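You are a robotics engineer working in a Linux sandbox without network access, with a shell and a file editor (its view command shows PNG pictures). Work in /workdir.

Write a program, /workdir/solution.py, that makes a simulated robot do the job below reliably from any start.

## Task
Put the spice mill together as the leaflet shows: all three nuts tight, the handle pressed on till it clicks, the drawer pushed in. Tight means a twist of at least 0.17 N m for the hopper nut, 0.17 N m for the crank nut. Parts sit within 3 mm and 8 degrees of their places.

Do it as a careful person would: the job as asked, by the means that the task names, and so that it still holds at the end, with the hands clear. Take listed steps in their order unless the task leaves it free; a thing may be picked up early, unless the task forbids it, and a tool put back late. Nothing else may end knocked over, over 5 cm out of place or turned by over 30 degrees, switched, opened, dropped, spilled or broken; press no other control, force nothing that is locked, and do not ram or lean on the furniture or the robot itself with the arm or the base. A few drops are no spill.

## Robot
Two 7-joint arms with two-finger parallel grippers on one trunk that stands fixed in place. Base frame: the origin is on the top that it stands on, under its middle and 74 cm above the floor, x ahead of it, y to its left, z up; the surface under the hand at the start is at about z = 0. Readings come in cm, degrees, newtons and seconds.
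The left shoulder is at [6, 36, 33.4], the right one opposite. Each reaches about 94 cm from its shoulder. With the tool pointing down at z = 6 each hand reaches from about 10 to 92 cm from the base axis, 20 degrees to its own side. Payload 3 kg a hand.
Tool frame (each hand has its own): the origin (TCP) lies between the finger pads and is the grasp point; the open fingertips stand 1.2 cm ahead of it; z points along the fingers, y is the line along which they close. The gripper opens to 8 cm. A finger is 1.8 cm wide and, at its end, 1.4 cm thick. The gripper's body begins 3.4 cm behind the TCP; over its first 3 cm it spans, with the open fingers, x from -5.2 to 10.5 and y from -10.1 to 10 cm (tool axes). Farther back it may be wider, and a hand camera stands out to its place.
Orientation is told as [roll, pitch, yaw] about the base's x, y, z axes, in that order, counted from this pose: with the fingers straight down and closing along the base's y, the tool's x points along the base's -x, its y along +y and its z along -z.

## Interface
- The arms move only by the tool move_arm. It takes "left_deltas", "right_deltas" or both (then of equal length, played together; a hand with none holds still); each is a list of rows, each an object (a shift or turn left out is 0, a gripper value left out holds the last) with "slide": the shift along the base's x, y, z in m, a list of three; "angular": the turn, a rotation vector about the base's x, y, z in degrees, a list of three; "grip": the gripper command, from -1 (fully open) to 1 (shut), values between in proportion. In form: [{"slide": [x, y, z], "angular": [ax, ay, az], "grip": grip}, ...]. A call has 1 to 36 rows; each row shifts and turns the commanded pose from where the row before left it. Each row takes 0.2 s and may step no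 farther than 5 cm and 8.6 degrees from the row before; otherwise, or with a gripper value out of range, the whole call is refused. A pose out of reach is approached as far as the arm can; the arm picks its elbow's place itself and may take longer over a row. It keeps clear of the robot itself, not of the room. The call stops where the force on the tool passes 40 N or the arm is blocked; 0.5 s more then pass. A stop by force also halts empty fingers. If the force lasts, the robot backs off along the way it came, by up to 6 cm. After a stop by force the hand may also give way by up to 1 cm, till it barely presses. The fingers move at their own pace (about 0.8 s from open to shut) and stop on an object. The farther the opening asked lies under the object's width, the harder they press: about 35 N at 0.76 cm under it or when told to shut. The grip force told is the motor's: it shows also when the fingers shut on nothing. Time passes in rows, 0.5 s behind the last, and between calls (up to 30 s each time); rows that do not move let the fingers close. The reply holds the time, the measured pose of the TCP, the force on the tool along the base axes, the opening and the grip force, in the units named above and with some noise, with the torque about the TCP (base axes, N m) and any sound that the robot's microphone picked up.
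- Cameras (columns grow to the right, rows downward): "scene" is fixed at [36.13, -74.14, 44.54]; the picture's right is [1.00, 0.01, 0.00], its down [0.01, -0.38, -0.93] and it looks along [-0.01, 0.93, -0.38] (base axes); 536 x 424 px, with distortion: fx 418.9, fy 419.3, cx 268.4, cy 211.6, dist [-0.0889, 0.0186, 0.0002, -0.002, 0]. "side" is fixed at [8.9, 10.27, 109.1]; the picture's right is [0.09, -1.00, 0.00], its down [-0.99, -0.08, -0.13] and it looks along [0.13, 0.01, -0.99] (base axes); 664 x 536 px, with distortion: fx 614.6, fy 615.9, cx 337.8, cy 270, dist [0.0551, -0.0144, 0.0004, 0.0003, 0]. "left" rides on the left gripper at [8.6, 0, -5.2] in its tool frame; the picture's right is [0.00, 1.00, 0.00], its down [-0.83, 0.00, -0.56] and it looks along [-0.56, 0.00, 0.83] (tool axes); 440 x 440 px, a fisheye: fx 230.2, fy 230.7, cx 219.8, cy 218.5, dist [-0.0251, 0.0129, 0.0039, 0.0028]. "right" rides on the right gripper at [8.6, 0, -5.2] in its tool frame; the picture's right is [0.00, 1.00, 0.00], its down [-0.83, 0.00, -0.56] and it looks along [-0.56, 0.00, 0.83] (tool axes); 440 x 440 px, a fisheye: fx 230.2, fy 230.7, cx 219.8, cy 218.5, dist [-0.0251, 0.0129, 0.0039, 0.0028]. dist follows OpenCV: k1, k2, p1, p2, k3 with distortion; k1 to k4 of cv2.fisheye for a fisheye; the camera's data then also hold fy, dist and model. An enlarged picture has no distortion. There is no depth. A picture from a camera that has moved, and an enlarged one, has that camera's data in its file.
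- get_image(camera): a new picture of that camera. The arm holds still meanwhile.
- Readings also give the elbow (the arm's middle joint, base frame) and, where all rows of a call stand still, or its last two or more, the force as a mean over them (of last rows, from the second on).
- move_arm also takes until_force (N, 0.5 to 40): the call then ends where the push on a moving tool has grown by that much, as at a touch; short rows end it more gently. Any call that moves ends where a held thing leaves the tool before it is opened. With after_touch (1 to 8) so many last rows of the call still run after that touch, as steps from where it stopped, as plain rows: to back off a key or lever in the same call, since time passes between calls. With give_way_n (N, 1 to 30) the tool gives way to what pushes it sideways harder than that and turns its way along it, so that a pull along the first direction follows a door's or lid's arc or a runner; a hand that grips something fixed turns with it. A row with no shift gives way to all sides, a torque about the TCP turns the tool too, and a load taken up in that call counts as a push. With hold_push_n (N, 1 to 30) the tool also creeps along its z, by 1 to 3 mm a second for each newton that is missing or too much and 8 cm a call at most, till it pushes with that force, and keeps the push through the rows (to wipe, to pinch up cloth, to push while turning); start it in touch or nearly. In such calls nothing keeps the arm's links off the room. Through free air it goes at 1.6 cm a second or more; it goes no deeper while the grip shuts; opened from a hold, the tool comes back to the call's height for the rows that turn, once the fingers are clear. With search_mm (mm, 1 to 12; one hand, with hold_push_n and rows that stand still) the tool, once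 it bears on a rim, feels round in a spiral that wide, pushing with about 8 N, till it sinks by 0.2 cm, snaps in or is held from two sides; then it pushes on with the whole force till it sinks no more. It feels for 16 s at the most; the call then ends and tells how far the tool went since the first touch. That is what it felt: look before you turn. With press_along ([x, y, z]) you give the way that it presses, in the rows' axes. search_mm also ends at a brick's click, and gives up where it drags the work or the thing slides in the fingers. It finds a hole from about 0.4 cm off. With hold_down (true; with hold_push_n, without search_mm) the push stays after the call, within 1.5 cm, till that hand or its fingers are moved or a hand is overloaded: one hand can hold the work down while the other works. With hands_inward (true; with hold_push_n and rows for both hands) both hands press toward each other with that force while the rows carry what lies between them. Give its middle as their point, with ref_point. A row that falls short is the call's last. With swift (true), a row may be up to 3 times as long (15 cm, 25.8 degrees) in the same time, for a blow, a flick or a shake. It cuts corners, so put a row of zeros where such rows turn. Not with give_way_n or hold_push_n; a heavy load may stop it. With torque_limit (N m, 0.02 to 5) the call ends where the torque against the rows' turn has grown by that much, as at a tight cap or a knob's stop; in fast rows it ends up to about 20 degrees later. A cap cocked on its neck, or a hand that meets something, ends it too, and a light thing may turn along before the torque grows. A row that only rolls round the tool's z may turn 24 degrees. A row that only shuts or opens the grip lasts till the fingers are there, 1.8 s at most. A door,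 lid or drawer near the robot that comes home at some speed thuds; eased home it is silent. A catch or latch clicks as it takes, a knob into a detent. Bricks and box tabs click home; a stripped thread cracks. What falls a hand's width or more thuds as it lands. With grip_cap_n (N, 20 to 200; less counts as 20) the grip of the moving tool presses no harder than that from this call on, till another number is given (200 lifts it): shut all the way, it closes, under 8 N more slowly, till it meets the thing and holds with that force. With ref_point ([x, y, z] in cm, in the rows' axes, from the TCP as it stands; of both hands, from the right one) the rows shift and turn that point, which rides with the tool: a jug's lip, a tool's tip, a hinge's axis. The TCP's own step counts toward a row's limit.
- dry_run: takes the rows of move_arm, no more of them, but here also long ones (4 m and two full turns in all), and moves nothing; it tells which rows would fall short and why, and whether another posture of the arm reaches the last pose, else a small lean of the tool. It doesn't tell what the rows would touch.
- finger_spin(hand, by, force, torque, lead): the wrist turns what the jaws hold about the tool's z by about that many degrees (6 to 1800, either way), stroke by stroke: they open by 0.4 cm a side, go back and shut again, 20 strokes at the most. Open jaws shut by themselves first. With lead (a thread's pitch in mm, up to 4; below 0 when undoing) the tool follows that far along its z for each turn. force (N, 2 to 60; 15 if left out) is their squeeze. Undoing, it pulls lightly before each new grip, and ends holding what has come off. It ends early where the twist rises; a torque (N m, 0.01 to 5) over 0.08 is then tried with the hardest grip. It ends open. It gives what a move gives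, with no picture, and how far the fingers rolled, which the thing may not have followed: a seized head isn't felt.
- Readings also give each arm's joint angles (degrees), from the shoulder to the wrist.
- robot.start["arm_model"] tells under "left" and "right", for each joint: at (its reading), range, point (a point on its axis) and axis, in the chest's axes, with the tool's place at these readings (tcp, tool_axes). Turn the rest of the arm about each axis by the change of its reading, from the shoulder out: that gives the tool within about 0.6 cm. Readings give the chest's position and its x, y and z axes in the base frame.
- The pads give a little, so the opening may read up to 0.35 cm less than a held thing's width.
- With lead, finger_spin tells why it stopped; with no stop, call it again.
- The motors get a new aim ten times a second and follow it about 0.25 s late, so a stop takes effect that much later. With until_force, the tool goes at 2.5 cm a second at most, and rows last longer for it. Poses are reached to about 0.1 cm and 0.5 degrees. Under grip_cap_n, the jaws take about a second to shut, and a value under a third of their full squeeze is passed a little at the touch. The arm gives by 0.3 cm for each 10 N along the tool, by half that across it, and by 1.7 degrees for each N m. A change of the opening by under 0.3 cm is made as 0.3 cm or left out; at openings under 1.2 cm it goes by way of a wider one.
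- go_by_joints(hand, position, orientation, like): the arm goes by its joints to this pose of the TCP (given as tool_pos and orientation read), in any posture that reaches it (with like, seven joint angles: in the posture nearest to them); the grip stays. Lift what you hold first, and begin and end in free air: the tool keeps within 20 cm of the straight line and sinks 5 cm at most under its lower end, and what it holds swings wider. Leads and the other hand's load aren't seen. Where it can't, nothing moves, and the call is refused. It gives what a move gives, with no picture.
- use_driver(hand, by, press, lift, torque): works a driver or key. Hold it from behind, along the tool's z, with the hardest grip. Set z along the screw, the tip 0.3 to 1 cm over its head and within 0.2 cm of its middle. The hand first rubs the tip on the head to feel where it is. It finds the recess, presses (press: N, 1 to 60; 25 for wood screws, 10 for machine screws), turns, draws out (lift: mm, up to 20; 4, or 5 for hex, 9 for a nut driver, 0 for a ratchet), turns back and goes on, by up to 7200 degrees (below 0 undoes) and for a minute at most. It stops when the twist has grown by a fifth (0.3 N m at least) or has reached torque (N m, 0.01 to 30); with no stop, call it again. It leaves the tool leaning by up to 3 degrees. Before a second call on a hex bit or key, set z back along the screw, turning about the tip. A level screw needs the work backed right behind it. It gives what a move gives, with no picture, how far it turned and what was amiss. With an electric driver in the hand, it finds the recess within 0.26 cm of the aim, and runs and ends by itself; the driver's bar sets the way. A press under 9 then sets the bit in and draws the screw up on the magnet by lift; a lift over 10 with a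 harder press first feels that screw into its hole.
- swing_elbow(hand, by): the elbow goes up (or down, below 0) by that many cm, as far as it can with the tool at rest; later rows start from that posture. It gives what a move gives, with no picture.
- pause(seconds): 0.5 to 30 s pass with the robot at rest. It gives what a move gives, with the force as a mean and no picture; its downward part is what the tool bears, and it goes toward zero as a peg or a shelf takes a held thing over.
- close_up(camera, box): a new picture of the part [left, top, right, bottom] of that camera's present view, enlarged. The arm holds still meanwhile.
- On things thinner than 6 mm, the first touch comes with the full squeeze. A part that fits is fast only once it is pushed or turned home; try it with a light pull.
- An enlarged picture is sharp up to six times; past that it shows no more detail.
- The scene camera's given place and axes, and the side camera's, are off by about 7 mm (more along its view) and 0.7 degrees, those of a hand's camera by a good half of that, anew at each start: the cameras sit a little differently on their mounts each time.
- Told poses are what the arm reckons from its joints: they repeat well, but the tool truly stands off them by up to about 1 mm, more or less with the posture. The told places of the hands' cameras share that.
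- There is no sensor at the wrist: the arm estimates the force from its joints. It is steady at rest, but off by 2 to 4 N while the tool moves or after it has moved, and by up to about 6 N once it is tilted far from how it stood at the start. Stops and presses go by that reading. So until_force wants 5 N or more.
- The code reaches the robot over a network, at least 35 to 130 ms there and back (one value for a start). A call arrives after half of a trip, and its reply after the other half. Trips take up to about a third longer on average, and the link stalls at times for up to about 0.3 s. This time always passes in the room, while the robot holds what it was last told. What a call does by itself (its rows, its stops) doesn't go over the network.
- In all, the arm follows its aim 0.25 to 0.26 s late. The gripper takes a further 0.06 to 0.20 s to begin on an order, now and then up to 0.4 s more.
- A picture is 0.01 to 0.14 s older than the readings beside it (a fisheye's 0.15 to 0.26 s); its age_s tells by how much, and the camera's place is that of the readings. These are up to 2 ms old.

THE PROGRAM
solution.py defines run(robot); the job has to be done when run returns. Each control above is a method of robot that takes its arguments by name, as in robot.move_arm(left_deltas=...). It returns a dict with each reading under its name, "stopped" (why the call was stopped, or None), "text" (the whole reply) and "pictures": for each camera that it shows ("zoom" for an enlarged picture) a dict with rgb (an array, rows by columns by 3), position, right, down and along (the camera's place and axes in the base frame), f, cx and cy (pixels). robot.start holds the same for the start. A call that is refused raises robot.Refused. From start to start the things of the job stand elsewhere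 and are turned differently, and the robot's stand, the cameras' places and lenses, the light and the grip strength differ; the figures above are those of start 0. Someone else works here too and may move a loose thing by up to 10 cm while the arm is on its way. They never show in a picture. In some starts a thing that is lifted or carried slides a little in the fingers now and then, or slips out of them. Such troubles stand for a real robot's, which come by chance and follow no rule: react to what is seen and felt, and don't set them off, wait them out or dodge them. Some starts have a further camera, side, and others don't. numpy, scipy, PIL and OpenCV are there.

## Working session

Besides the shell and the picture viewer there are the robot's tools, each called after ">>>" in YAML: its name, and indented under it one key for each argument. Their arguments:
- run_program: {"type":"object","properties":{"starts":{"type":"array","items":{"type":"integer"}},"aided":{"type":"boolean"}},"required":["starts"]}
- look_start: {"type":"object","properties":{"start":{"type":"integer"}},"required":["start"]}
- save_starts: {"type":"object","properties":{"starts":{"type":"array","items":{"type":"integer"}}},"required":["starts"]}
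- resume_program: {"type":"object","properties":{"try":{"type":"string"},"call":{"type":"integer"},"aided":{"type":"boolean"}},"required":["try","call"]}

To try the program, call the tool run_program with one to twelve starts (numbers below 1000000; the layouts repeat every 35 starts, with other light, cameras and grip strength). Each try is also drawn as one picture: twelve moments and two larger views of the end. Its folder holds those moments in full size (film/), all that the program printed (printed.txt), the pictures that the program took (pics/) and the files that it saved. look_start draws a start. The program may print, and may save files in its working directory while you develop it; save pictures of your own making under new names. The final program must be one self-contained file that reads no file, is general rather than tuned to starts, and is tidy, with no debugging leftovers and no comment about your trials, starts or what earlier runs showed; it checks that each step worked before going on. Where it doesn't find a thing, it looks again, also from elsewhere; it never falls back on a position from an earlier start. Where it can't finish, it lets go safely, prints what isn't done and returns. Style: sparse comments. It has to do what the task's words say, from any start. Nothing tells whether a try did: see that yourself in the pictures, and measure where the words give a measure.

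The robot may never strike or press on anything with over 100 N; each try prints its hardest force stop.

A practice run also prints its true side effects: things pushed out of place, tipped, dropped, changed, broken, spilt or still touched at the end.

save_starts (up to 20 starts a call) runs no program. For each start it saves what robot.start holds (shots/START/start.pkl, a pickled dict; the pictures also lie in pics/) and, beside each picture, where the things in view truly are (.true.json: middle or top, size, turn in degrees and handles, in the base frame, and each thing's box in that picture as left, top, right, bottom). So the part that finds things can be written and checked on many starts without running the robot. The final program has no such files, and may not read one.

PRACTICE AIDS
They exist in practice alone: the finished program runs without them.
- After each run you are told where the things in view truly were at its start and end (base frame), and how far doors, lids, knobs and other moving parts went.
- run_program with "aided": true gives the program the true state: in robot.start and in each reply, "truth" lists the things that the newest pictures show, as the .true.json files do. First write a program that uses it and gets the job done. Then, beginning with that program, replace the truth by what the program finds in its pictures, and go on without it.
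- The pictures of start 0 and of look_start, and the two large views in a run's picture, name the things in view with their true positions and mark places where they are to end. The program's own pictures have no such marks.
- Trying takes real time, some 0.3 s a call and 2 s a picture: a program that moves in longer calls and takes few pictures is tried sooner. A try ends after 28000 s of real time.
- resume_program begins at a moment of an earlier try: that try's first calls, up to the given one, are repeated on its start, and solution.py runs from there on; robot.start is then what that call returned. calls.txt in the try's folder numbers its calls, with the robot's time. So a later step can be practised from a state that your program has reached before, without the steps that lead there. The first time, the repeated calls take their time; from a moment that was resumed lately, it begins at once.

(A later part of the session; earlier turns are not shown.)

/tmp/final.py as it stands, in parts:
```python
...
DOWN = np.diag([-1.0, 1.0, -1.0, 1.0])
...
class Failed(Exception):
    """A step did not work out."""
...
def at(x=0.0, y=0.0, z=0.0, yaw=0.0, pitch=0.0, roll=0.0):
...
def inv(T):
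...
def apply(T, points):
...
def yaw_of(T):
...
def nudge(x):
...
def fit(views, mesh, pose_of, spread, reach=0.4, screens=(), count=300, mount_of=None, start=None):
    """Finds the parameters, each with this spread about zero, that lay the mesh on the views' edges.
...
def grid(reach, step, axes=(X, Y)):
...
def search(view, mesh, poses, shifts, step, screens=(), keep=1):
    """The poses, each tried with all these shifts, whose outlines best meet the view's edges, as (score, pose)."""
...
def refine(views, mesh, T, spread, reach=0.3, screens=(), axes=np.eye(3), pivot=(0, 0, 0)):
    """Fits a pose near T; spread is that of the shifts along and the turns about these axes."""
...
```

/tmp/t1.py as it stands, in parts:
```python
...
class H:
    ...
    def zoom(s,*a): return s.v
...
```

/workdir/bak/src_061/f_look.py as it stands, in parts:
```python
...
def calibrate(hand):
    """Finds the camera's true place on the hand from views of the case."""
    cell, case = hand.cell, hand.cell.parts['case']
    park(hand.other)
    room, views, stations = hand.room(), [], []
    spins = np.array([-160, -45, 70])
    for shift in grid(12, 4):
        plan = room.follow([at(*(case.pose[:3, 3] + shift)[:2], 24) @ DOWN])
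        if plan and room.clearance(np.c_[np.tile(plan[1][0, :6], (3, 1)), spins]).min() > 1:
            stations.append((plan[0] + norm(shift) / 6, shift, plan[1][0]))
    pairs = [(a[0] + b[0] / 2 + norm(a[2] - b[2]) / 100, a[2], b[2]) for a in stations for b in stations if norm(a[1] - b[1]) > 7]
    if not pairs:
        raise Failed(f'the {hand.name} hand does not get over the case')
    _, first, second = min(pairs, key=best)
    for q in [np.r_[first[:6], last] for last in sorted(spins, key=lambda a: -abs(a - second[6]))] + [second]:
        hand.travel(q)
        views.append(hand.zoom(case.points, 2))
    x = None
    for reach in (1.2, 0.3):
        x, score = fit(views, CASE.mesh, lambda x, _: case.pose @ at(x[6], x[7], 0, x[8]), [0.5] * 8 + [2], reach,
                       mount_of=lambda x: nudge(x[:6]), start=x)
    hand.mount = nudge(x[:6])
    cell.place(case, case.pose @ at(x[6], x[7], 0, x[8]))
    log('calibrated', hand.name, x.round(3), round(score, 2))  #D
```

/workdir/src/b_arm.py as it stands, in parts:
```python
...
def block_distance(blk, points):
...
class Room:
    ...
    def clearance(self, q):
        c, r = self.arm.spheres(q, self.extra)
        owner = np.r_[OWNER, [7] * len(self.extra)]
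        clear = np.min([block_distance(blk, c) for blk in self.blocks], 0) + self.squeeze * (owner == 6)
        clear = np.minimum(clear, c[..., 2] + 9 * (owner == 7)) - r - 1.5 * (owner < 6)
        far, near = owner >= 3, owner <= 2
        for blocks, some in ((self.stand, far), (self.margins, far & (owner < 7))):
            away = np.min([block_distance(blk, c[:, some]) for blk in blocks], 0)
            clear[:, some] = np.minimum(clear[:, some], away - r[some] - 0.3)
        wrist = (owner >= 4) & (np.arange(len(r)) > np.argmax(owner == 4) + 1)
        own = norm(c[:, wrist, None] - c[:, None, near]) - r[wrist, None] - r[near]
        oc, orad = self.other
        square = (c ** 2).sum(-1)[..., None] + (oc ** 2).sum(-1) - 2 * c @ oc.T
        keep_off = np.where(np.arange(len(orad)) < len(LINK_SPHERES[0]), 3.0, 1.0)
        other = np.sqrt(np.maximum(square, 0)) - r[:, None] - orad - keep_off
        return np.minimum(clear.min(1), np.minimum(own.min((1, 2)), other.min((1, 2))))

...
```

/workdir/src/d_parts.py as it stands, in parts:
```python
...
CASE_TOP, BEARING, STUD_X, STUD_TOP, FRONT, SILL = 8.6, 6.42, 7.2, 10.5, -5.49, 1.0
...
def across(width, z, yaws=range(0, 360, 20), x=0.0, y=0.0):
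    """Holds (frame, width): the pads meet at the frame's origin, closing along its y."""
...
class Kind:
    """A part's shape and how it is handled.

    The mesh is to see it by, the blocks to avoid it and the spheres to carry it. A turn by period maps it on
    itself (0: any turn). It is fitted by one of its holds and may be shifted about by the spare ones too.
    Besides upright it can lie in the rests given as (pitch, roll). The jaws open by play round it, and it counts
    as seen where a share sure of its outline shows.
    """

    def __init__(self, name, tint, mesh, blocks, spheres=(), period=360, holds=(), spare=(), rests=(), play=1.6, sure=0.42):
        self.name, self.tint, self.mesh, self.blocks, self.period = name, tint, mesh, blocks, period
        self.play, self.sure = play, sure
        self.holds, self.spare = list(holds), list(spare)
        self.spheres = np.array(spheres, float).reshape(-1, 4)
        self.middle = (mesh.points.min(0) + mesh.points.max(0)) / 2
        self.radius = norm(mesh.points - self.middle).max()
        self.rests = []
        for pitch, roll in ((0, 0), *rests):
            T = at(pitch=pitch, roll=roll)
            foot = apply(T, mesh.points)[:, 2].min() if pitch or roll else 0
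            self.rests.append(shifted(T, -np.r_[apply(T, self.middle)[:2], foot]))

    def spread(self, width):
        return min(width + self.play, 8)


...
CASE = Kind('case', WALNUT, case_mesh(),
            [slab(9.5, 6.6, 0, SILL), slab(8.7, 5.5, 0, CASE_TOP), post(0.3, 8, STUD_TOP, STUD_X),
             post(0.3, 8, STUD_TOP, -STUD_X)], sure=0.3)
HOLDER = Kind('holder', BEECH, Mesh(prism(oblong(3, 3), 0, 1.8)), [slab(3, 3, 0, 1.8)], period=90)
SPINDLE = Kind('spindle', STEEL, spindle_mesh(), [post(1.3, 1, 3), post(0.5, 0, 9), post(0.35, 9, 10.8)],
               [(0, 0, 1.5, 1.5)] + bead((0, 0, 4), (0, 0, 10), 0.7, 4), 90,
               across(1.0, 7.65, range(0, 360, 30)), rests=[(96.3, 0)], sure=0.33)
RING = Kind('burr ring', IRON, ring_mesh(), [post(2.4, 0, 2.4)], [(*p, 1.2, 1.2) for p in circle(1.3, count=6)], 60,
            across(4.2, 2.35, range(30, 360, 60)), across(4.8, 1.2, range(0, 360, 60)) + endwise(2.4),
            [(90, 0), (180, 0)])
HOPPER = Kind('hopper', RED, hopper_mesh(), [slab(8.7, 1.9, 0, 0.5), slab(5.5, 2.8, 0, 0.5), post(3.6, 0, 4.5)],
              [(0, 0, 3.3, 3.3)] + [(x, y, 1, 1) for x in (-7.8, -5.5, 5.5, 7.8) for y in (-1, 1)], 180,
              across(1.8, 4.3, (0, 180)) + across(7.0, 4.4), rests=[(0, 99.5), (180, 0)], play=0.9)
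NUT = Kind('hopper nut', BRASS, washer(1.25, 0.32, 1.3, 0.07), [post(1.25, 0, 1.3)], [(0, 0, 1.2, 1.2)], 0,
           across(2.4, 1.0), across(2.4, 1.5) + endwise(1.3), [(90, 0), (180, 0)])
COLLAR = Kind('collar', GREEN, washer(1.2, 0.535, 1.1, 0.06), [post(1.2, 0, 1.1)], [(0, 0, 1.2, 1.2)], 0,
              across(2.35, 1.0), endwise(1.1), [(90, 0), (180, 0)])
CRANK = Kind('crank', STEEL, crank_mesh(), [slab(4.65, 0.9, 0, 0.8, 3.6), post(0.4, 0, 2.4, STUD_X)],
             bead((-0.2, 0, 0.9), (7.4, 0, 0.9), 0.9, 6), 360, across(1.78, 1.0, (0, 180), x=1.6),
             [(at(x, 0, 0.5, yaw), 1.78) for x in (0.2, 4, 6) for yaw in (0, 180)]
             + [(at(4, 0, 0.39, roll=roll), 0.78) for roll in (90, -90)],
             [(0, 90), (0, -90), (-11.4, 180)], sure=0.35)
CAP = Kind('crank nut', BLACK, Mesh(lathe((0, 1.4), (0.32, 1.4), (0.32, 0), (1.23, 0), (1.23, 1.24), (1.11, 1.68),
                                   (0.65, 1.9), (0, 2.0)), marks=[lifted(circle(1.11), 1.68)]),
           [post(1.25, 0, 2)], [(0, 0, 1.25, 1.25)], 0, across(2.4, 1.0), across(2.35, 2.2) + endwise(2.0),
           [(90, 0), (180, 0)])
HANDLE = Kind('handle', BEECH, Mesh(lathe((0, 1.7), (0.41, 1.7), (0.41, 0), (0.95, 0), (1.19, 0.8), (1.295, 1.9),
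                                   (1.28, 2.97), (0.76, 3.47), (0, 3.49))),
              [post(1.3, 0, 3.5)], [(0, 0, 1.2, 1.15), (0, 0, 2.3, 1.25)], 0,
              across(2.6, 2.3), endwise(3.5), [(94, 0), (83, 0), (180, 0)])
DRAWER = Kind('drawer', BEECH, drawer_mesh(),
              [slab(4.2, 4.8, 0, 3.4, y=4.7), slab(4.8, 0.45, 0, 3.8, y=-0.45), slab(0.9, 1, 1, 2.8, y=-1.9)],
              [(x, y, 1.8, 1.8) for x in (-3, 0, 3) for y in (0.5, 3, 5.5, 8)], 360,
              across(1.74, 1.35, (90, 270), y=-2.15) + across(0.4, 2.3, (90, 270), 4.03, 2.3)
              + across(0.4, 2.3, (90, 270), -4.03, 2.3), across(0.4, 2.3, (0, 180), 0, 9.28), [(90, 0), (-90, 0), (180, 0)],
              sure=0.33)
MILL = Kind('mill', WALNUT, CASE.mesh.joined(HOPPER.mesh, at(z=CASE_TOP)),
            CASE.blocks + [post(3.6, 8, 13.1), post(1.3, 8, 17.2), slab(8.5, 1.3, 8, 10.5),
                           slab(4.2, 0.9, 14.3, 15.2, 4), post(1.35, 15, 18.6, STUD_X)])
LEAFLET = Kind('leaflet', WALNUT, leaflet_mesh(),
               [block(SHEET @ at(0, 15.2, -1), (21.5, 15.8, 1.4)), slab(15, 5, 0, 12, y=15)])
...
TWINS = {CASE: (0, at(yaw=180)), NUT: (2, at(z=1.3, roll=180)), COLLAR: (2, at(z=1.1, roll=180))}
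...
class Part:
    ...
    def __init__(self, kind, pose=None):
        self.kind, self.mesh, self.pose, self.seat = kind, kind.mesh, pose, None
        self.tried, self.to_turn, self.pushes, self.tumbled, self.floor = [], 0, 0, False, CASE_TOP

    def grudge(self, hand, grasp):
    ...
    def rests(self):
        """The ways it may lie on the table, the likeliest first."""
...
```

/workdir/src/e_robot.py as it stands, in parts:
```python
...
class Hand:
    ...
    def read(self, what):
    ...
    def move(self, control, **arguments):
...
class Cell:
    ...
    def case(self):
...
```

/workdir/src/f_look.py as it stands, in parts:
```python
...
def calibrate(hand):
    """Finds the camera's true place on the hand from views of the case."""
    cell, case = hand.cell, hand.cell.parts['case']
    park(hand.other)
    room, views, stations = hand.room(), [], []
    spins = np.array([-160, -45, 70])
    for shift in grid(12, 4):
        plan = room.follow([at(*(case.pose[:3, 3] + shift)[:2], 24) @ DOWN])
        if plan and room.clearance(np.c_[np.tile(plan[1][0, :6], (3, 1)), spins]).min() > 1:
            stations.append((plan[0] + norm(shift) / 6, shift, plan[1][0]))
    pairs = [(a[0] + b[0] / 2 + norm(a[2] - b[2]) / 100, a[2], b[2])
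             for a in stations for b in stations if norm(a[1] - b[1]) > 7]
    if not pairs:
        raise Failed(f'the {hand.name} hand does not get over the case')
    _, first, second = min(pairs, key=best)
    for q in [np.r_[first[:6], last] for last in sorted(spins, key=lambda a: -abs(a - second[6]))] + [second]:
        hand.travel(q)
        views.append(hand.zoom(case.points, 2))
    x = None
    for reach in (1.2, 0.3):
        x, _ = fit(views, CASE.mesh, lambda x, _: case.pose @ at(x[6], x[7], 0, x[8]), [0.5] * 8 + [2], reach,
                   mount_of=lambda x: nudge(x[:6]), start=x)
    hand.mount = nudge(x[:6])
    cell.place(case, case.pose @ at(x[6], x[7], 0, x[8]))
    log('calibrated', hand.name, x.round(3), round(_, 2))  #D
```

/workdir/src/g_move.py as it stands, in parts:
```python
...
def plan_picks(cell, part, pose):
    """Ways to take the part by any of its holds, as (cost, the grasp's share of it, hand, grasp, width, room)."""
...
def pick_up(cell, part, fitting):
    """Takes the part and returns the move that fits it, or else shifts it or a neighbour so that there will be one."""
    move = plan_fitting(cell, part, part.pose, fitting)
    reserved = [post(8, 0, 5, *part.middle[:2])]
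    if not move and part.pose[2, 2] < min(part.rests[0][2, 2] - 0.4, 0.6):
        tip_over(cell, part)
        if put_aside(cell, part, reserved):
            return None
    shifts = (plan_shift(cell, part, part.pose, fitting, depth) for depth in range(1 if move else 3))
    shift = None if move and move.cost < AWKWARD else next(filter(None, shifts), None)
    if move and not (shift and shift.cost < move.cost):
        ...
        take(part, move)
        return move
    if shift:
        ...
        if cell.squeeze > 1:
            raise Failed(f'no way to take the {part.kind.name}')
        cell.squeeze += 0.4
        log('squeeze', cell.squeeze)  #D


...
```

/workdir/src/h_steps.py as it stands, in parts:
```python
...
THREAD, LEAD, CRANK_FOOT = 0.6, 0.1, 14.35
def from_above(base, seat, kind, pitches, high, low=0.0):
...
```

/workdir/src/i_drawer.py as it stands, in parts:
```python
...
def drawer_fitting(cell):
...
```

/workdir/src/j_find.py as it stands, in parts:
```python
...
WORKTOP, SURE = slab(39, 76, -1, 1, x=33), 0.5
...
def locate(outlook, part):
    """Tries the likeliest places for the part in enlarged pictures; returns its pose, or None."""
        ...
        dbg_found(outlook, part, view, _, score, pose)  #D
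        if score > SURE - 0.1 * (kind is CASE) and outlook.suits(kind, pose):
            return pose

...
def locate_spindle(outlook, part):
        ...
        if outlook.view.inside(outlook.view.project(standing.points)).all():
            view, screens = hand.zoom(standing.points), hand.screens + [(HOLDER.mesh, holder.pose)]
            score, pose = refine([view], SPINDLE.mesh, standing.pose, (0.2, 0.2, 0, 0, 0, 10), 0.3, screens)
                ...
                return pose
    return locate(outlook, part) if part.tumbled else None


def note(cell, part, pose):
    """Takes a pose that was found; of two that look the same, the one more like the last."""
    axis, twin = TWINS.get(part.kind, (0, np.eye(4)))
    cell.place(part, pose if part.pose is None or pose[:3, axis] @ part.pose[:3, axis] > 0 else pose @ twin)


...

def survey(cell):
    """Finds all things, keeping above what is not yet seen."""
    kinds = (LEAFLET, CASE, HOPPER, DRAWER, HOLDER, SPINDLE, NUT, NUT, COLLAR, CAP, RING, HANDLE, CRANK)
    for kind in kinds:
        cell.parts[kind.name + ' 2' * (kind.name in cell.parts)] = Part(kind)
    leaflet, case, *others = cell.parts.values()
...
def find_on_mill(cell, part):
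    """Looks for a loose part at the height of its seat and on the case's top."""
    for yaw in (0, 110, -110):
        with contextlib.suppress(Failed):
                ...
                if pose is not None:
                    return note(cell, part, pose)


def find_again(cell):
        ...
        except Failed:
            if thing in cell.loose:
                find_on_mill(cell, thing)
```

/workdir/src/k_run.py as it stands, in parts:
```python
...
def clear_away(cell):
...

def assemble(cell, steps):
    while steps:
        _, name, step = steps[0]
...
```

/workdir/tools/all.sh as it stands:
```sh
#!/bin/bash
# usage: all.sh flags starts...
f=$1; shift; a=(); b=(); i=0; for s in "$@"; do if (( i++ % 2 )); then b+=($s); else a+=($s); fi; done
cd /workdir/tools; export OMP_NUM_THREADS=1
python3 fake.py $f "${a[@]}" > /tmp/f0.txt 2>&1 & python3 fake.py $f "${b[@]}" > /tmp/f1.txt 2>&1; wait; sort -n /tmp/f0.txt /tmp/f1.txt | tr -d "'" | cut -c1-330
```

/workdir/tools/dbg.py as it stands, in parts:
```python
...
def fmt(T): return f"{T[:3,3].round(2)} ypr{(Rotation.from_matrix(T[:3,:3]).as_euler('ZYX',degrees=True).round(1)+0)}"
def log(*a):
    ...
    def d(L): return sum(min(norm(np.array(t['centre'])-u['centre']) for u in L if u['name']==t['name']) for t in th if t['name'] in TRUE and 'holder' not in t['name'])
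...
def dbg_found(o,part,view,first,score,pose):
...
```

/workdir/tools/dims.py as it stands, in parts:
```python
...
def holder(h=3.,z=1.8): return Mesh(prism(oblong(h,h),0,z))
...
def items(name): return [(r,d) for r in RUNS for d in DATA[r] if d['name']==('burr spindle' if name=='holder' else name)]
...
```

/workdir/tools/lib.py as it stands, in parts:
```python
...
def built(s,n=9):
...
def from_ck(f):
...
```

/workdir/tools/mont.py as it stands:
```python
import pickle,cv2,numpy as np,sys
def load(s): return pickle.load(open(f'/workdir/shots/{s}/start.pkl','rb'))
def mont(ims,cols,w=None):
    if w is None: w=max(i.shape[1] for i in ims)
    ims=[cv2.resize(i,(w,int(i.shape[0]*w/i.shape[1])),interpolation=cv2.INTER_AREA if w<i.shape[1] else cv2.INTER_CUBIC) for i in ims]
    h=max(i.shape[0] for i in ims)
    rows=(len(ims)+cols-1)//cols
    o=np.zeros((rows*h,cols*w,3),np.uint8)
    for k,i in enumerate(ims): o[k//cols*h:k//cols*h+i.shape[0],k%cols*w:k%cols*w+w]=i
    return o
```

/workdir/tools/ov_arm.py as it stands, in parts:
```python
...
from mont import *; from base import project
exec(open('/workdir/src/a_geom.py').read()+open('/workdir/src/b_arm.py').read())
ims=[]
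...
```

```bash
cd /workdir; cat src/i_drawer.py; cat /tmp/t.py; cat tools/lib.py
```

```text
# ---------------------------------------------------------------- the drawer

DRAWER_SEAT, DRAWER_OUT, DRAWER_HALF = at(0, FRONT, SILL), 10.2, 5.6


def drawer_fitting(cell):
    way = [(0, -DRAWER_OUT, 3), (0, -DRAWER_OUT, 0.15), (0, -DRAWER_HALF, 0.15)]
    return Fitting(cell.case, [DRAWER_SEAT], (-30, -15, 0, 15, 30, 45), way)


def pressing(point, way, R):
    """The tool's pose with these axes at which the shut fingers, going this way, meet a face at this point."""
    spheres = finger_spheres(0)
    tips = spheres[spheres[:, 2] > -1]
    reach = ((tips[:, :3] - 0.6 * Z) @ R.T @ way + tips[:, 3]).max()
    return frame(point - reach * way - 0.6 * R[:, 2], R)


def plan_closings(cell):
    """Ways to push the drawer home by its knob, as (cost, hand, first pose, last pose, posture).

    Before the robot's stand there may be room only if the fingers start steep and flatten out.
    """
    case = cell.case.pose
    way, knob = case[:3, 1], apply(case @ DRAWER_SEAT, (0, -2.85, 1.92))
    tilts = [(270, 45, 45), (270, 25, 45), (270, 12, 43), (270, 58, 58), (90, 15, 15), (90, 23, 23), (90, 31, 31)]
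    rooms = [(hand, hand.room(0, (cell.parts['drawer'],), alone=True)) for hand in cell.hands]
    for swing, (yaw, *both), (hand, room) in itertools.product((0, -15, 15, -30, 30), tilts, rooms):
        start, T = (pressing(knob - out * way, way, (case @ at(yaw=swing, roll=tilt) @ at(yaw=yaw) @ DOWN)[:3, :3])
                    for out, tilt in zip((DRAWER_HALF + 1.2, 0), both))
        plan = room.follow([shifted(start, 4 * Z), start, shifted(T, 0.2 * way)])
        if plan:
            yield plan[0] + (abs(swing) + np.ptp(both)) / 100, hand, start, T, plan[1][0]


def aim_drawer(hand, x, z):
    """The tool's pose that enters the drawer, as it is now seen in the fingers, at this offset from the opening."""
    case, tool = hand.cell.case.pose, hand.pose
    T = tool @ hand.grasp
    view = hand.zoom(apply(T, DRAWER.mesh.points), 0.6)
    score, pose = refine([view], DRAWER.mesh, T, (0.15, 0.15, 0.15, 1, 1, 3), 0.25, hand.screens[:1], T[:3, :3],
                         apply(inv(T), tool[:3, 3]))
    log('aim', x, z, round(score, 2), fmt(inv(T) @ pose))  #D
    dbg('aim', view, [(DRAWER.mesh, pose)], hand.screens[:1], tool=tool, w=hand.width, before=T)  #D
    if score >= DRAWER.sure:
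        hand.grasp = hand.grasp @ at((inv(T) @ pose)[0, 3], yaw=yaw_of(inv(T) @ pose))
    return case @ at(x, 2 - DRAWER_OUT, z) @ DRAWER_SEAT @ inv(hand.grasp)


def start_drawer(cell, part):
    """Slides the drawer half way in."""
    empty_hands(cell)
    fitting = drawer_fitting(cell)
    move = fetch(cell, part, fitting)
    hand, way = move.hand, cell.case.pose[:3, 1]
    line_up(move, cell.case, fitting.way[1])
    # Held a little low, the drawer's back end slides on the plinth, which is level with the opening's floor.
    aside = 0.11 * np.array([0, 1, -1, 2, -2, 3, -3, 4, -4])
    offsets = [(0, 0), *((x, -0.1) for x in aside), *((x, -0.3) for x in aside[:5])]
    started = peck_in(hand, (aim_drawer(hand, x, z) for x, z in offsets), way, 2, 0.4)
    T = shifted(started, (DRAWER_OUT - 2 - DRAWER_HALF) * way)
    if hand.touch(T, 0.3, 8):
        hand.touch(T, 0.2, 12)
    log('slid', (hand.pose - T)[:3, 3].round(2), brief(cell.state, hand.name))  #D
    out = DRAWER_HALF + (T - hand.pose)[:3, 3] @ way
    if out > DRAWER_HALF + 0.6:
        raise Failed('the drawer does not go in')
    part.seat = at(y=-out) @ DRAWER_SEAT
    let_go(hand, cell.case.pose @ part.seat, move.width + 1.2, retreat(hand.pose))
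    tlog(cell, part)  #D


def fit_drawer(cell, part):
    if part.seat is None:
        start_drawer(cell, part)
    plans = sorted(plan_closings(cell), key=best)
    if not plans:
        raise Failed('no way to push the drawer')
    _, hand, start, T, q = plans[min(part.pushes // 2, len(plans) - 1)]
    way = cell.case.pose[:3, 1]
    part.pushes += 1
    park(hand.other)
    hand.grip(0)
    hand.travel(q, shifted(start, 4 * Z))
    hand.line(start, 1.0)
    met = hand.touch(T, 0.2, 11) or hand.touch(shifted(T, 1.5 * way), 0.15, 10)
    log('closed', (hand.pose - T)[:3, 3] @ way, brief(cell.state, hand.name), fmt(inv(cell.case.pose) @ T @ DOWN))  #D
    part.seat = DRAWER_SEAT
    part.pose = cell.case.pose @ part.seat
    hand.way_out.append(start)
    hand.back_out()
    hand.grip(8)
    yaws = yaw_of(cell.case.pose) + np.array([30, 150, 60, 120, 0, 180, 90, -20, 200])
    hand = look_at(cell, part.pose[:3, 3] + 2 * Z, 26, 28, yaws)
    sight(hand, cell.case)
    out = offset_along(hand, part, -way, DRAWER_HALF + 1)
    tlog(cell, part)  #D
    if out > 0.2 or not met:
        raise Failed('the drawer is not home')


# ---------------------------------------------------------------- making room round the case

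def has_room(cell, pose):
    """Whether the mill can be built and its drawer put in with the case at this pose."""
    if not 25 < pose[0, 3] < 46 or min(norm((pose[:3, 3] - hand.arm.shoulder)[:2]) for hand in cell.hands) < 27:
        return False
    lane = np.concatenate([apply(pose @ at(y=-out) @ DRAWER_SEAT, DRAWER.mesh.points) for out in (3, 7, DRAWER_OUT)])
    if gap(cell.stand + cell.parts['holder'].blocks + cell.parts['leaflet'].blocks, lane) < 3:
        return False
    parts = cell.parts
    cell.parts = {'case': Part(MILL, pose), 'drawer': Part(DRAWER), 'holder': parts['holder'], 'leaflet': parts['leaflet']}
    try:
        fitting = drawer_fitting(cell)
        plans = [hand.room(DRAWER.spread(width), alone=True).follow(way_in(fitting, DRAWER_SEAT, grasp))
                 for hand in cell.hands for grasp, width in grasps(DRAWER, fitting.pitches)]
        return sum(plan[0] < 2.5 for plan in plans if plan) >= 2 and any(plan[0] < 2.5 for plan in plan_closings(cell))
    finally:
        cell.parts = parts


def swept(route):
    outline = np.concatenate([lifted(oblong(9.5, 6.6), 0.5), lifted(oblong(8.7, 5.5), CASE_TOP)])
    outline = np.linspace(outline, outline[[1, 2, 3, 0, 5, 6, 7, 4]], 12).reshape(-1, 3)
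    return np.concatenate([apply(blend(A, B, s), outline) for A, B in zip(route, route[1:])
                           for s in np.linspace(0, 1, int(norm((A - B)[:3, 3]) / 1.5 + norm(turn_between(A, B)) / 8) + 2)])


def plan_room(cell, stuck, swing):
    """The easiest route to a place with room for the case, turned so, and the loose parts in its way; or None."""
    start, plans = cell.case.pose, []
    loose = [part for part in cell.loose if part.kind is not SPINDLE and part not in stuck]
    low = [blk for part in (cell.parts['holder'], *stuck) for blk in part.blocks]
    things = [cell.stand + cell.parts['leaflet'].blocks, low] + [part.blocks for part in loose]
    now = np.array([gap(blocks, swept([start, start])) for blocks in things])
    wanted = np.minimum(now - 0.3, [4, 2.3] + [4] * len(loose))
    for shift in grid(26, 2):
        goal = shifted(start @ at(yaw=swing), shift)
        if 26 < goal[0, 3] < 45:
            crowded = [gap(blocks, swept([goal, goal])) for blocks in things] < wanted
            for via in ([], [shifted(start, shift * X)], [shifted(start, shift * Y)]) if not crowded[:2].any() else ():
                route = [start, *via, goal]
                points = swept(route)
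                hit = crowded | ([gap(blocks, points) for blocks in things] < np.minimum(wanted, 1.8))
                if not hit[:2].any():
                    length = np.abs(shift).sum() + 1 if via else norm(shift)
                    plans.append((length + 10 * hit.sum(), route, list(itertools.compress(loose, hit[2:]))))
    suits = {}
    for _, route, in_way in sorted(plans, key=best):
        goal = route[-1]
        key = tuple(goal[:2, 3].round(1))
        if key not in suits:
            suits[key] = all(has_room(cell, shifted(goal, error)) for error in (0 * X, X, -X, Y, -Y))
        if suits[key] and plan_carry(cell, route):
            return route, in_way


def plan_carry(cell, route):
    """A hand, its pose on the case and its first posture for carrying the case along this route, or None."""
    plans = []
    for hand, yaw in itertools.product(cell.hands, range(30, 360, 60)):
        hook = at(z=CASE_TOP - 0.25, yaw=yaw) @ DOWN
        poses = [pose @ hook for pose in route]
        plan = hand.room(1.3, (cell.case,), alone=True).follow([back(poses[0], 6), *poses, back(poses[-1], 6)])
        if plan:
            plans.append((plan[0], hand, hook, plan[1][0]))
    return min(plans, key=best, default=None)


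def carry_case(cell, route):
    """Carries the bare case just clear of the table, on the fingers spread in its pocket."""
    _, hand, hook, q = plan_carry(cell, route)
    park(hand.other)
    hand.grip(0)
    hand.travel(q, back(cell.case.pose @ hook, 6))
    sight(hand, cell.case)
    T = cell.case.pose @ hook
    hand.line(back(T, 2.5))
    if hand.touch(T, 0.4, 10) and norm((hand.pose - T)[:3, 3]) > 0.5:
        raise Failed('the fingers do not go into the pocket')
    hand.settle(T)
    hand.grip(4)
    hand.way_out = []
    # Most of this rise goes into the arm's give under the weight.
    hand.play([{'slide': [0, 0, 0.0016]}] * 5)
    log('carry', brief(cell.state, hand.name))  #D
    for pose in route[1:]:
        if hand.play(hand.rows(frame((*pose[:2, 3], hand.pose[2, 3]), (pose @ hook)[:3, :3]), 0.4, 1.5))['stopped']:
            break
    else:
        log('carry', brief(cell.state, hand.name))  #D
        hand.play([{'slide': [0, 0, -0.0014]}] * 5)
    log('carried', brief(cell.state, hand.name))  #D
    cell.place(cell.case, at(*hand.pose[:2, 3], 0, yaw_of(hand.pose @ inv(hook))))
    hand.grip(0)
    hand.play([{'slide': [0, 0, 0.01]}] * 6)
    sight(hand, cell.case, 1.5)


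def make_room(cell, case):
    """Moves the case if the drawer would not go in where it stands, as far as that can be done."""
    stuck = []
    for _ in range(12):
        plans = (plan_room(cell, stuck, swing) for swing in (0, 25, -25))
        plan = not has_room(cell, case.pose) and next(filter(None, plans), None)
        if not plan:
            return
        route, in_way = plan
        log('room', [[*T[:2, 3].round().tolist(), round(yaw_of(T))] for T in route], [part.kind.name for part in in_way])  #D
        reserved = [block(blend(A, B, s) @ at(z=5), (9.5, 6.6, 5)) for A, B in zip(route, route[1:]) for s in (0.3, 0.6, 1)]
        if not in_way:
            carry_case(cell, route)
        elif not any(clear(cell, part, reserved) for clear in (put_aside, push_out) for part in in_way):
            stuck += in_way
import re,glob,numpy as np,ast
rows=[]
for f in glob.glob('/workdir/runs/073_start25[0178]/calls.txt'):
    L=open(f).read().splitlines()
    print(L[0][:200]); print(L[12][:300]); break
import sys,glob,pickle,json,os
sys.path.insert(0,'/workdir/tools')
import build
exec(compile(build.source(False),'src','exec'))
from mont import mont
TRUTH=json.load(open('/workdir/truth_all.json'))
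def loadd(pat): return [pickle.load(open(f,'rb')) for f in sorted(glob.glob(pat))]
def show(ims,cols=4,w=440,name='m'): cv2.imwrite(f'/workdir/v/{name}.png',mont([cv2.resize(i,(w,w*i.shape[0]//i.shape[1])) for i in ims],cols,w))
class Stub:
    class Refused(Exception): pass
    def __init__(self,s): self.start=pickle.load(open(f'/workdir/shots/{s%35}/start.pkl','rb'))
def offline(s,ck=None):
    c=Cell(Stub(s)); c.state=dict(c.state); c.parts=true_parts(TRUTH[str(s%35)])
    for h in c.hands: setq(h,h.home)
    if ck:
        d=pickle.load(open(ck,'rb'))
        for n,(k,pose,seat) in d['parts'].items(): c.parts[n]=Part(KINDS[k],pose); c.parts[n].seat=seat
    return c
def setq(h,q):
    T=h.arm.tool(q); s=h.cell.state; s[h.name+'_joint angles']=list(q); s[h.name+'_tool_pos']=list(T[:3,3])
    s[h.name+'_orientation']=list(Rotation.from_matrix((T@DOWN)[:3,:3]).as_euler('xyz',degrees=True))
def why(room,T):
    qs=room.arm.postures(T,6.)
    if not len(qs): return 'noIK'
    g=room.clearance(qs); q=qs[g.argmax()]
    if g.max()>0: return f'ok{g.max():.1f}'
    c,r=room.arm.spheres(q,room.extra); c=c[0]; owner=np.r_[OWNER,[7]*len(room.extra)]; out=[]
    for i,b in enumerate(room.blocks):
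        d=block_distance(b,c)-r-np.where(owner<6,1.5,0); k=d.argmin()
        if d[k]<0: out.append(f'blk{b[1].round(1)}:link{owner[k]}#{k}:{d[k]:.1f}')
    for b in room.stand:
        d=np.where(owner>=3,block_distance(b,c)-r-.3,9); k=d.argmin()
        if d[k]<0: out.append(f'stand{b[1].round(1)}:link{owner[k]}:{d[k]:.1f}')
    return f'{g.max():.1f} '+' '.join(out)
SEATS={'spindle':at(z=5.47),'burr ring':at(z=6.95),'hopper':at(z=8.6),'hopper nut':at(7.2,0,9.1),'hopper nut 2':at(-7.2,0,9.1),'collar':at(z=13.1),'crank':at(z=14.35),'crank nut':at(z=15.15),'handle':at(7.2,0,15.1)}
def built(s,n=9):
    c=offline(s)
    for k in list(SEATS)[:n]: c.parts[k].seat=SEATS[k]
    c.place(c.case,c.case.pose); return c
def short(room,T):
    w=why(room,T).split(' ',1)
    if len(w)==1 or not w[1]: return w[0]
    items=[x for x in w[1].replace('blk','\nblk').replace('stand','\nstand').split('\n') if x]
    return min(items,key=lambda x:float(x.split(':')[-1])).strip()
def wide_views(runs=('031_start20','031_start21','032_start21','035_start2'),starts=range(35)):
    """(label, layout, view, screens, joint angles)"""
    for s in starts:
        c=Cell(Stub(s))
        for h in c.hands: yield f's{s}{h.name[0]}',s,c.lenses[h.name],h.screens,h.name,[g.q for g in c.hands]
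    for r in runs:
        for f in sorted(glob.glob(f'/workdir/runs/{r}/d*_wide.pkl')):
            d=pickle.load(open(f,'rb')); s=int(f.split('/')[-2].split('start')[1])%35
            yield f.split('/')[-2]+os.path.basename(f)[:4],s,mkview(d),[(gripper_mesh(d['w']),d['tool'])],d['hand'],d['qs']
def silhouette(v,mesh,T):
    m=np.zeros(v.rgb.shape[:2],np.uint8)
    for t in (v.project(apply(T,mesh.triangles))*16).round().astype(np.int32): cv2.fillConvexPoly(m,t,1,cv2.LINE_8,4)
    return m
def from_ck(f):
    d=pickle.load(open(f,'rb')); s=int(f.split('start')[1].split('/')[0]); r=Stub(s); r.start.update(d['model'])
    c=Cell(r); c.state=dict(c.state); c.parts={}
    for n,(k,pose,seat) in d['parts'].items(): c.parts[n]=Part(KINDS[k],pose); c.parts[n].seat=seat
    for h in c.hands: setq(h,h.home)
    return c
```

```bash
cd /workdir; python3 - <<'E'
import re
p='src/f_look.py'; s=open(p).read()
old=s[s.index("    x = None\n    for reach in (1.2, 0.3):"):s.index("    hand.mount = nudge(x[:6])")]
new='''
    def solved(x):
        for reach in (1.2, 0.3):
            x, score = fit(views, CASE.mesh, lambda x, _: case.pose @ at(x[6], x[7], 0, x[8]), [0.5] * 8 + [2], reach,
                           mount_of=lambda x: nudge(x[:6]), start=x)
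        return score, x

    score, x = solved(None)
    for view in views:
        view.mount = np.eye(4)
        poses = [case.pose @ at(yaw=yaw) for yaw in range(-4, 5, 2)]
        for _, T in search(view, CASE.mesh, poses, grid(2, 0.2), 0.2) if score < 0.77 else ():
            offset = inv(case.pose) @ T
            score, x = max((score, x), solved([0] * 6 + [*offset[:2, 3], yaw_of(offset)]), key=best)
'''
s=s.replace(old,new).replace("x.round(3), round(_, 2))  #D","x.round(3), round(score, 2))  #D")
open(p,'w').write(s)

p='src/j_find.py'; s=open(p).read()
old=s[s.index("            view, screens = hand.zoom(standing.points)"):s.index("    return locate(outlook, part) if part.tumbled else None")]
new='''            view, screens = hand.zoom(standing.points, 1.3), hand.screens + [(HOLDER.mesh, holder.pose)]
            found = search(view, SPINDLE.mesh, [standing.pose], grid(1, 0.12), 0.12, screens)
            score, pose = max((refine([view], SPINDLE.mesh, T, (0.2, 0.2, 0, 0, 0, 10), 0.3, screens)
                               for _, T in ((0, standing.pose), *found)), key=best)
            dbg_found(outlook, part, view, score, score, pose)  #D
            if score > 0.4:
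                return pose
'''
s=s.replace(old,new)
s=s.replace('''    kinds = (LEAFLET, CASE, HOPPER, DRAWER, HOLDER, SPINDLE, NUT, NUT, COLLAR, CAP, RING, HANDLE, CRANK)
    for kind in kinds:
''','''    cell.parts = {}
    for kind in LEAFLET, CASE, HOPPER, DRAWER, HOLDER, SPINDLE, NUT, NUT, COLLAR, CAP, RING, HANDLE, CRANK:
''')
open(p,'w').write(s)

p='src/k_run.py'; s=open(p).read()
s=s.replace('''def assemble(cell, steps):
''','''def get_bearings(cell):
    for _ in range(3):
        try:
            return survey(cell)
        except (Failed, cell.robot.Refused) as why:
            print(f'looking again: {why}')
            log('FAILED', why)  #D
            clear_away(cell)
    raise Failed('the things are not all found')


def assemble(cell, steps):
''').replace("        survey(cell)\n        assemble","        get_bearings(cell)\n        assemble")
open(p,'w').write(s)

p='src/b_arm.py'; s=open(p).read()
old=s[s.index("        for blocks, some in ((self.stand, far)"):s.index("        wrist = (owner >= 4)")]
new='''        for blocks, some, give in ((self.stand, far, 0.5 * self.squeeze), (self.margins, far & (owner < 7), 0)):
            away = np.min([block_distance(blk, c[:, some]) for blk in blocks], 0) + give * (owner[some] >= 6)
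            clear[:, some] = np.minimum(clear[:, some], away - r[some] - 0.3)
'''
s=s.replace(old,new)
open(p,'w').write(s)

p='src/g_move.py'; s=open(p).read()
s=s.replace('''        cell.squeeze += 0.4
''','''        cell.squeeze += 0.4
        part.pose = part.pose @ at(yaw=7 * (part.kind.period == 0))
''')
open(p,'w').write(s)
E
grep -n "survey" tools/*.py | head -20; grep -v "head pan" runs/073_start254/log.txt | grep -n -A22 "STEP drawer" | cut -c1-260 | head -60
```

```text
tools/dbg.py:102:def dbg_survey(c):
tools/x_2.py:2:def survey(c):
302:[1350s #978] STEP drawer pushed in
303-[1350s #978] shift drawer left 1.27 [ 39.07 -18.08   2.6 ] ypr[ 6.5 30.   0. ] [43.13 34.34  0.  ] ypr[-60.   0.   0.]
304-[1367s #985] sight drawer 0.79 [ 36.15 -14.3   -0.  ] ypr[-83.5   0.    0. ] moved [-0.05  0.    0.  ] ypr[0. 0. 0.]
305-[1374s #989] gripped pos[39.09, -18.06, 2.61] o[0.2, 30.2, 6.7] F[0.1, 0.2, 1.3] M[0.03, 0.14, 0.38] w0.37 g32.2
306-[1376s #992] inspect drawer 0.75 change [-0.08 -0.01  0.01] ypr[0. 0. 0.] 
307-[1382s #997] inspect drawer 0.69 change [-0.09  0.06 -0.02] ypr[0. 0. 0.] 
308-[1387s #1000] put pos[47.27, 32.12, 2.62] o[0.3, 30.3, 30.3] F[1.4, -0.2, 1.4] M[0.13, 0.24, 0.3] w0.37 g31.4
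309-[1390s #1002] fit plan drawer left 0.64 1.74 [ 0.   -2.15  1.7 ] ypr[90.  0.  0.]
310-[1395s #1007] sight drawer 0.69 [43.23 34.45  0.  ] ypr[-59.7   0.    0. ] moved [-0.04  0.14  0.  ] ypr[0.3 0.  0. ]
311-[1401s #1010] gripped pos[41.33, 33.36, 1.7] o[0.0, 0.0, 30.3] F[0.8, -0.3, 1.4] M[0.07, 0.01, 0.18] w1.68 g31.8
312-[1403s #1013] inspect drawer 0.56 change [-0.03  0.   -0.22] ypr[0.3 1.2 0. ] 
313-[1406s #1014] go_by_joints says ['stopped (left hand): the held thing left the tool; the commanded pose is now the measured one']
314-[1406s #1014] WIDTH 1.68 0.0
315-[1406s #1014] FAILED the drawer slipped out of the fingers
316-[1412s #1020] found case 0.64 0.68 True [0.98 0.4  0.97]  [39.  4.]
317-[1417s #1025] found drawer 0.64 0.49 True [0.84 0.75 1.  ]  [59. 21.]
318-[1423s #1029] found drawer 0.65 0.47 True [0.76 0.79 1.  ]  [59. 21.]
319-[1450s #1046] found drawer 0.66 0.45 True [0.62 0.77 1.  ]  [59. 21.]
320-[1464s #1055] found drawer 0.66 0.47 True [0.78 0.78 1.  ]  [59. 21.]
321-[1535s #1103] found drawer 0.64 0.48 True [0.55 0.71 1.  ]  [59. 21.]
322-[1584s #1129] shift drawer left 1.84 [59.18 30.41 22.36] ypr[-50.8  10.    5.9] [46.34 33.13  0.  ] ypr[-30.   0.   0.]
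323-[1596s #1133] sight drawer 0.19 [53.51 23.88 18.81] ypr[-52.  -18.4  15.2] moved [ 0.8   0.47 -0.46] ypr[1.7 1.6 9.7]
324-[1596s #1133] FAILED the drawer is not where it was
```

```bash
cd /workdir/tools; cat > /tmp/t.py <<'E'
from lib import *
import time
c=from_ck('../runs/073_start253/ck_5.pkl')
part=c.parts['hopper nut 2']; print([ (n,p.pose[:3,3].round(1)) for n,p in c.parts.items() if p.kind is NUT])
part.pose=at(3.4,-7.4,0)
for sq in (0,0.4,0.8,1.2):
    c.squeeze=sq; t=time.time()
    picks=plan_picks(c,part,part.pose)
    print(sq,len(picks),[(round(p[0],1),p[2].name,fmt(part.pose@p[3]@DOWN)) for p in picks[:3]],time.time()-t)
    part.pose=part.pose@at(yaw=7)
E
OMP_NUM_THREADS=1 PYTHONPATH=.:$PYTHONPATH python3 /tmp/t.py; grep -v "head pan" ../runs/073_start253/log.txt | grep -n -E "STEP|FAILED|squeeze|found|CRASH" | cut -c1-200 | tail -40
```

```text
[('hopper nut', array([34.9,  0.7,  9.1])), ('hopper nut 2', array([ 3.4, -7.4, -0. ]))]
0 4 [(np.float64(2.3), 'left', '[ 3.61 -7.57  1.22] ypr[-40.  50.   0.]'), (np.float64(3.0), 'left', '[ 3.61 -7.57  1.72] ypr[-40.  50.   0.]'), (np.float64(4.1), 'right', '[ 3.61 -7.57  1.22] ypr[-40.  50.   0.]')] 6.820355176925659
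0.4 4 [(np.float64(2.5), 'left', '[ 3.62 -7.55  1.22] ypr[-33.  50.   0.]'), (np.float64(3.2), 'left', '[ 3.62 -7.55  1.72] ypr[-33.  50.   0.]'), (np.float64(4.5), 'right', '[ 3.62 -7.55  1.22] ypr[-33.  50.   0.]')] 5.514464855194092
0.8 6 [(np.float64(1.9), 'left', '[ 3.59 -7.59  1.22] ypr[-46.  50.   0.]'), (np.float64(2.6), 'left', '[ 3.59 -7.59  1.72] ypr[-46.  50.   0.]'), (np.float64(4.0), 'right', '[ 3.59 -7.59  1.22] ypr[-46.  50.   0.]')] 4.974286794662476
1.2 4 [(np.float64(1.2), 'left', '[ 3.61 -7.57  1.22] ypr[-39.  50.   0.]'), (np.float64(1.9), 'left', '[ 3.61 -7.57  1.72] ypr[-39.  50.   0.]'), (np.float64(3.0), 'right', '[ 3.61 -7.57  1.22] ypr[-39.  50.   0.]')] 4.984672784805298
12:[59s #48] found collar 0.56 0.86 True [1.   0.86 1.  ]  [47. 21.]
13:[59s #49] found crank nut 0.68 0.62 True [1.   0.73 1.  ]  [ 21. -14.]
14:[59s #50] found handle 0.56 0.64 True [1.   0.95 1.  ]  [ 42. -19.]
15:[59s #51] found crank 0.54 0.4 True [1. 1. 1.]  [ 58. -29.]
16:[74s #55] found crank 0.43 0.52 True [0.8 1.  1. ]  [ 58. -29.]
17:[83s #60] found burr ring 0.52 0.76 True [0.56 0.87 1.  ]  [30. 51.]
18:[96s #71] found spindle 0.55 0.55 False [0.08 0.37 1.  ]  [28. 29.]
21:[98s #72] STEP room round the case
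23:[100s #73] STEP spindle in its bearing
38:[142s #109] STEP burr ring in its pocket
53:[182s #141] STEP hopper on the case
67:[234s #179] STEP first hopper nut tight
118:[522s #378] STEP second hopper nut tight
119:[522s #378] squeeze 0.4
120:[522s #378] squeeze 0.8
121:[522s #378] squeeze 1.2000000000000002
122:[522s #378] FAILED no way to take the hopper nut
123:[563s #388] found case 0.81 0.8 True [1.   0.43 1.  ]  [34.  8.]
124:[563s #388] FAILED no way to take the hopper nut
125:[600s #396] found case 0.81 0.8 True [1.   0.43 1.  ]  [34.  8.]
126:[600s #396] FAILED no way to take the hopper nut
127:[635s #402] found case 0.82 0.8 True [1.   0.43 1.  ]  [34.  8.]
128:[635s #402] FAILED no way to take the hopper nut
129:[670s #408] found case 0.82 0.8 True [1.   0.43 1.  ]  [34.  8.]
130:[670s #408] FAILED no way to take the hopper nut
131:[704s #414] found case 0.82 0.8 True [1.   0.43 1.  ]  [34.  8.]
132:[704s #414] FAILED no way to take the hopper nut
133:[739s #420] found case 0.82 0.8 True [1.   0.43 1.  ]  [34.  8.]
134:[739s #420] FAILED no way to take the hopper nut
135:[774s #426] found case 0.82 0.8 True [1.   0.43 1.  ]  [34.  8.]
136:[774s #426] FAILED no way to take the hopper nut
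137:[808s #432] found case 0.82 0.8 True [1.   0.43 1.  ]  [34.  8.]
138:[808s #432] FAILED no way to take the hopper nut
139:[843s #438] found case 0.82 0.8 True [1.   0.43 1.  ]  [34.  8.]
140:[843s #438] FAILED no way to take the hopper nut
141:[878s #444] found case 0.82 0.8 True [1.   0.43 1.  ]  [34.  8.]
142:[878s #444] FAILED no way to take the hopper nut
143:[913s #450] found case 0.82 0.8 True [1.   0.43 1.  ]  [34.  8.]
144:[913s #450] FAILED no way to take the hopper nut
145:[913s #450] CRASH Traceback (most recent call last):
```

```bash
cd /workdir; python3 - <<'E'
p='src/d_parts.py'; s=open(p).read()
s=s.replace('''    Besides upright it can lie in the rests given as (pitch, roll). The jaws open by play round it, and it counts
    as seen where a share sure of its outline shows.
''','''    Besides upright it can lie in the rests given as (pitch, roll) and a slant about its own axis. The jaws open
    by play round it, and it counts as seen where a share sure of its outline shows.
''')
s=s.replace('''        for pitch, roll in ((0, 0), *rests):
            T = at(pitch=pitch, roll=roll)
''','''        for pitch, roll, *slant in ((0, 0), *rests):
            T = at(pitch=pitch, roll=roll) @ at(yaw=sum(slant))
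''')
s=s.replace('''              + across(0.4, 2.3, (90, 270), -4.03, 2.3), across(0.4, 2.3, (0, 180), 0, 9.28), [(90, 0), (-90, 0), (180, 0)],
              sure=0.33)
''','''              + across(0.4, 2.3, (90, 270), -4.03, 2.3),
              across(0.4, 2.3, (0, 180), 0, 9.28)
              + [(at(x, y, 1.7, roll=roll), 3.4) for x in (-3.4, 3.4) for y in (1.2, 4.5) for roll in (90, -90)],
              [(90, 0, -3.4), (-90, 0, 3.4), (180, 1.7)], sure=0.33)
''')
s=s.replace('''        self.tried, self.to_turn, self.pushes, self.tumbled, self.floor = [], 0, 0, False, CASE_TOP
''','''        self.tried, self.to_turn, self.pushes, self.floor = [], 0, 0, CASE_TOP
        self.tumbled = self.lost = False
''')
open(p,'w').write(s)
p='src/j_find.py'; s=open(p).read()
s=s.replace("if score > SURE - 0.1 * (kind is CASE) and","if score > SURE - 0.1 * (kind is CASE or part.lost) and")
s=s.replace('''    axis, twin = TWINS.get(part.kind, (0, np.eye(4)))
''','''    axis, twin = TWINS.get(part.kind, (0, np.eye(4)))
    part.lost = False
''')
s=s.replace('''            if thing in cell.loose:
                find_on_mill(cell, thing)
''','''            if thing in cell.loose:
                thing.lost = not find_on_mill(cell, thing)
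''')
s=s.replace('''    """Looks for a loose part at the height of its seat and on the case's top."""
''','''    """Looks for a loose part at the height of its seat and on the case's top; tells whether it is there."""
''')
s=s.replace('''                    return note(cell, part, pose)
''','''                    note(cell, part, pose)
                    return True
    return False
''')
open(p,'w').write(s)
E
cd tools; cat > /tmp/t.py <<'E'
from lib import *
import time, lib
class Done(Exception): pass
def take(part,move): print('TAKE',move.hand.name,round(move.cost,2),fmt(part.pose@move.grasp@DOWN),fmt(move.goal)); raise Done
lib.take=take
lib.log=print
c=from_ck('../runs/073_start253/ck_5.pkl')
part=c.parts['hopper nut 2']
fitting=from_above(c.case, at(-7.2,0,9.1), NUT, (0,), 4, THREAD)
for i in range(5):
    t=time.time()
    try: print(pick_up(c,part,fitting))
    except Done: break
    except Failed as e: print(e); break
    finally: print(c.squeeze,time.time()-t)
for r in DRAWER.rests:
    z=np.sort(apply(r,DRAWER.mesh.points)[:,2]); P=apply(r,DRAWER.mesh.points); print(z[:1], np.ptp(P[P[:,2]<0.03][:,:2],axis=0))
c=built(9); d=c.parts['drawer']; d.tumbled=True
for r in DRAWER.rests[1:]:
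  for spot in ((40,30,0),(30,-30,70)):
    d.pose=at(spot[0],spot[1],0,spot[2])@r
    for k in ('holder',): pass
    t=time.time()
    try: print(pick_up(c,d,drawer_fitting(c)))
    except Done: pass
    except Failed as e: print(e)
    print(time.time()-t)
E
OMP_NUM_THREADS=1 PYTHONPATH=.:$PYTHONPATH python3 /tmp/t.py
```

```text
squeeze 0.4
None
0.4 142.42972660064697
shift hopper nut left 4.94 [ 3.61 -7.6   1.66] ypr[-48.6  50.    0. ] [ 42. -36.   0.] ypr[120.   0.   0.]
TAKE left 4.94 [ 3.61 -7.6   1.66] ypr[-48.6  50.    0. ] [ 42. -36.   0.] ypr[120.   0.   0.]
0.4 10.288309335708618
[0.] [ 9.56 10.37]
[0.] [3.68       9.40727662]
[0.] [3.68       9.40727662]
[0.] [ 9.56       10.17383033]
tip drawer left [43.21 37.8   0.62] ypr[-120.    5.    0.]
shift drawer left 0.1 [40.76 35.96  4.39] ypr[-5.9 59.8 -6.8] [43.21 37.8   0.62] ypr[-120.    5.    0.]
TAKE left 0.1 [40.76 35.96  4.39] ypr[-5.9 59.8 -6.8] [43.21 37.8   0.62] ypr[-120.    5.    0.]
1.0188899040222168
tip drawer right [ 29.93 -30.63   1.44] ypr[-30.  15.   0.]
shift drawer right 1.62 [ 24.64 -27.27   4.44] ypr[66.  49.9 -5.3] [ 29.93 -30.63   1.44] ypr[-30.  15.   0.]
TAKE right 1.62 [ 24.64 -27.27   4.44] ypr[66.  49.9 -5.3] [ 29.93 -30.63   1.44] ypr[-30.  15.   0.]
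0.7219996452331543
tip drawer left [49.68 35.85  4.27] ypr[ 74.  -44.1  -9.9]
shift drawer left 0.12 [40.14 28.05  8.44] ypr[-90.    6.6   0. ] [49.68 35.85  4.27] ypr[ 74.  -44.1  -9.9]
TAKE left 0.12 [40.14 28.05  8.44] ypr[-90.    6.6   0. ] [49.68 35.85  4.27] ypr[ 74.  -44.1  -9.9]
0.771956205368042
tip drawer left [ 32.15 -24.32   4.27] ypr[164.  -44.1  -9.9]
shift drawer left 1.6 [ 31.88 -30.54   8.44] ypr[160.   -6.6   0. ] [ 32.15 -24.32   4.27] ypr[164.  -44.1  -9.9]
TAKE left 1.6 [ 31.88 -30.54   8.44] ypr[160.   -6.6   0. ] [ 32.15 -24.32   4.27] ypr[164.  -44.1  -9.9]
0.6299605369567871
shift drawer left 0.57 [40.   24.44  2.72] ypr[-90.   18.3   0. ] [19.63 11.18  3.67] ypr[-150.     0.  -178.3]
TAKE left 0.57 [40.   24.44  2.72] ypr[-90.   18.3   0. ] [19.63 11.18  3.67] ypr[-150.     0.  -178.3]
1.9930613040924072
tip drawer right [ 33.84 -28.     9.68] ypr[ 90.   0. -90.]
shift drawer right 0.83 [ 35.32 -31.94   2.66] ypr[160.  -38.3   0. ] [ 33.84 -28.     9.68] ypr[ 90.   0. -90.]
TAKE right 0.83 [ 35.32 -31.94   2.66] ypr[160.  -38.3   0. ] [ 33.84 -28.     9.68] ypr[ 90.   0. -90.]
0.3297100067138672
```

```bash
cd /workdir; cat tools/x_5.py; python3 tools/build.py; (timeout 500 bash tools/all.sh -x 3 2>&1 | tail -5)
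```

```text
def run(robot):
    cell=make_cell(robot); steps=STEPS[FIRST:]
    try: assemble(cell,steps)
    except Failed as why: print(f'stopping: {why}')
    clear_away(cell)
    print('not done:',[t for t,_,_ in steps])
2723 lines
3 ok ["room([[19,3,75],[27,5,75]],[handle,hoppernut])", shift:handle, "room([[19,3,75],[27,5,75]],[hoppernut])", shift:hopper nut, room([[19,3,75],[27,5,75]],[]), slow:case:27, shift:hopper, shift:crank]  54s 3917deg
```

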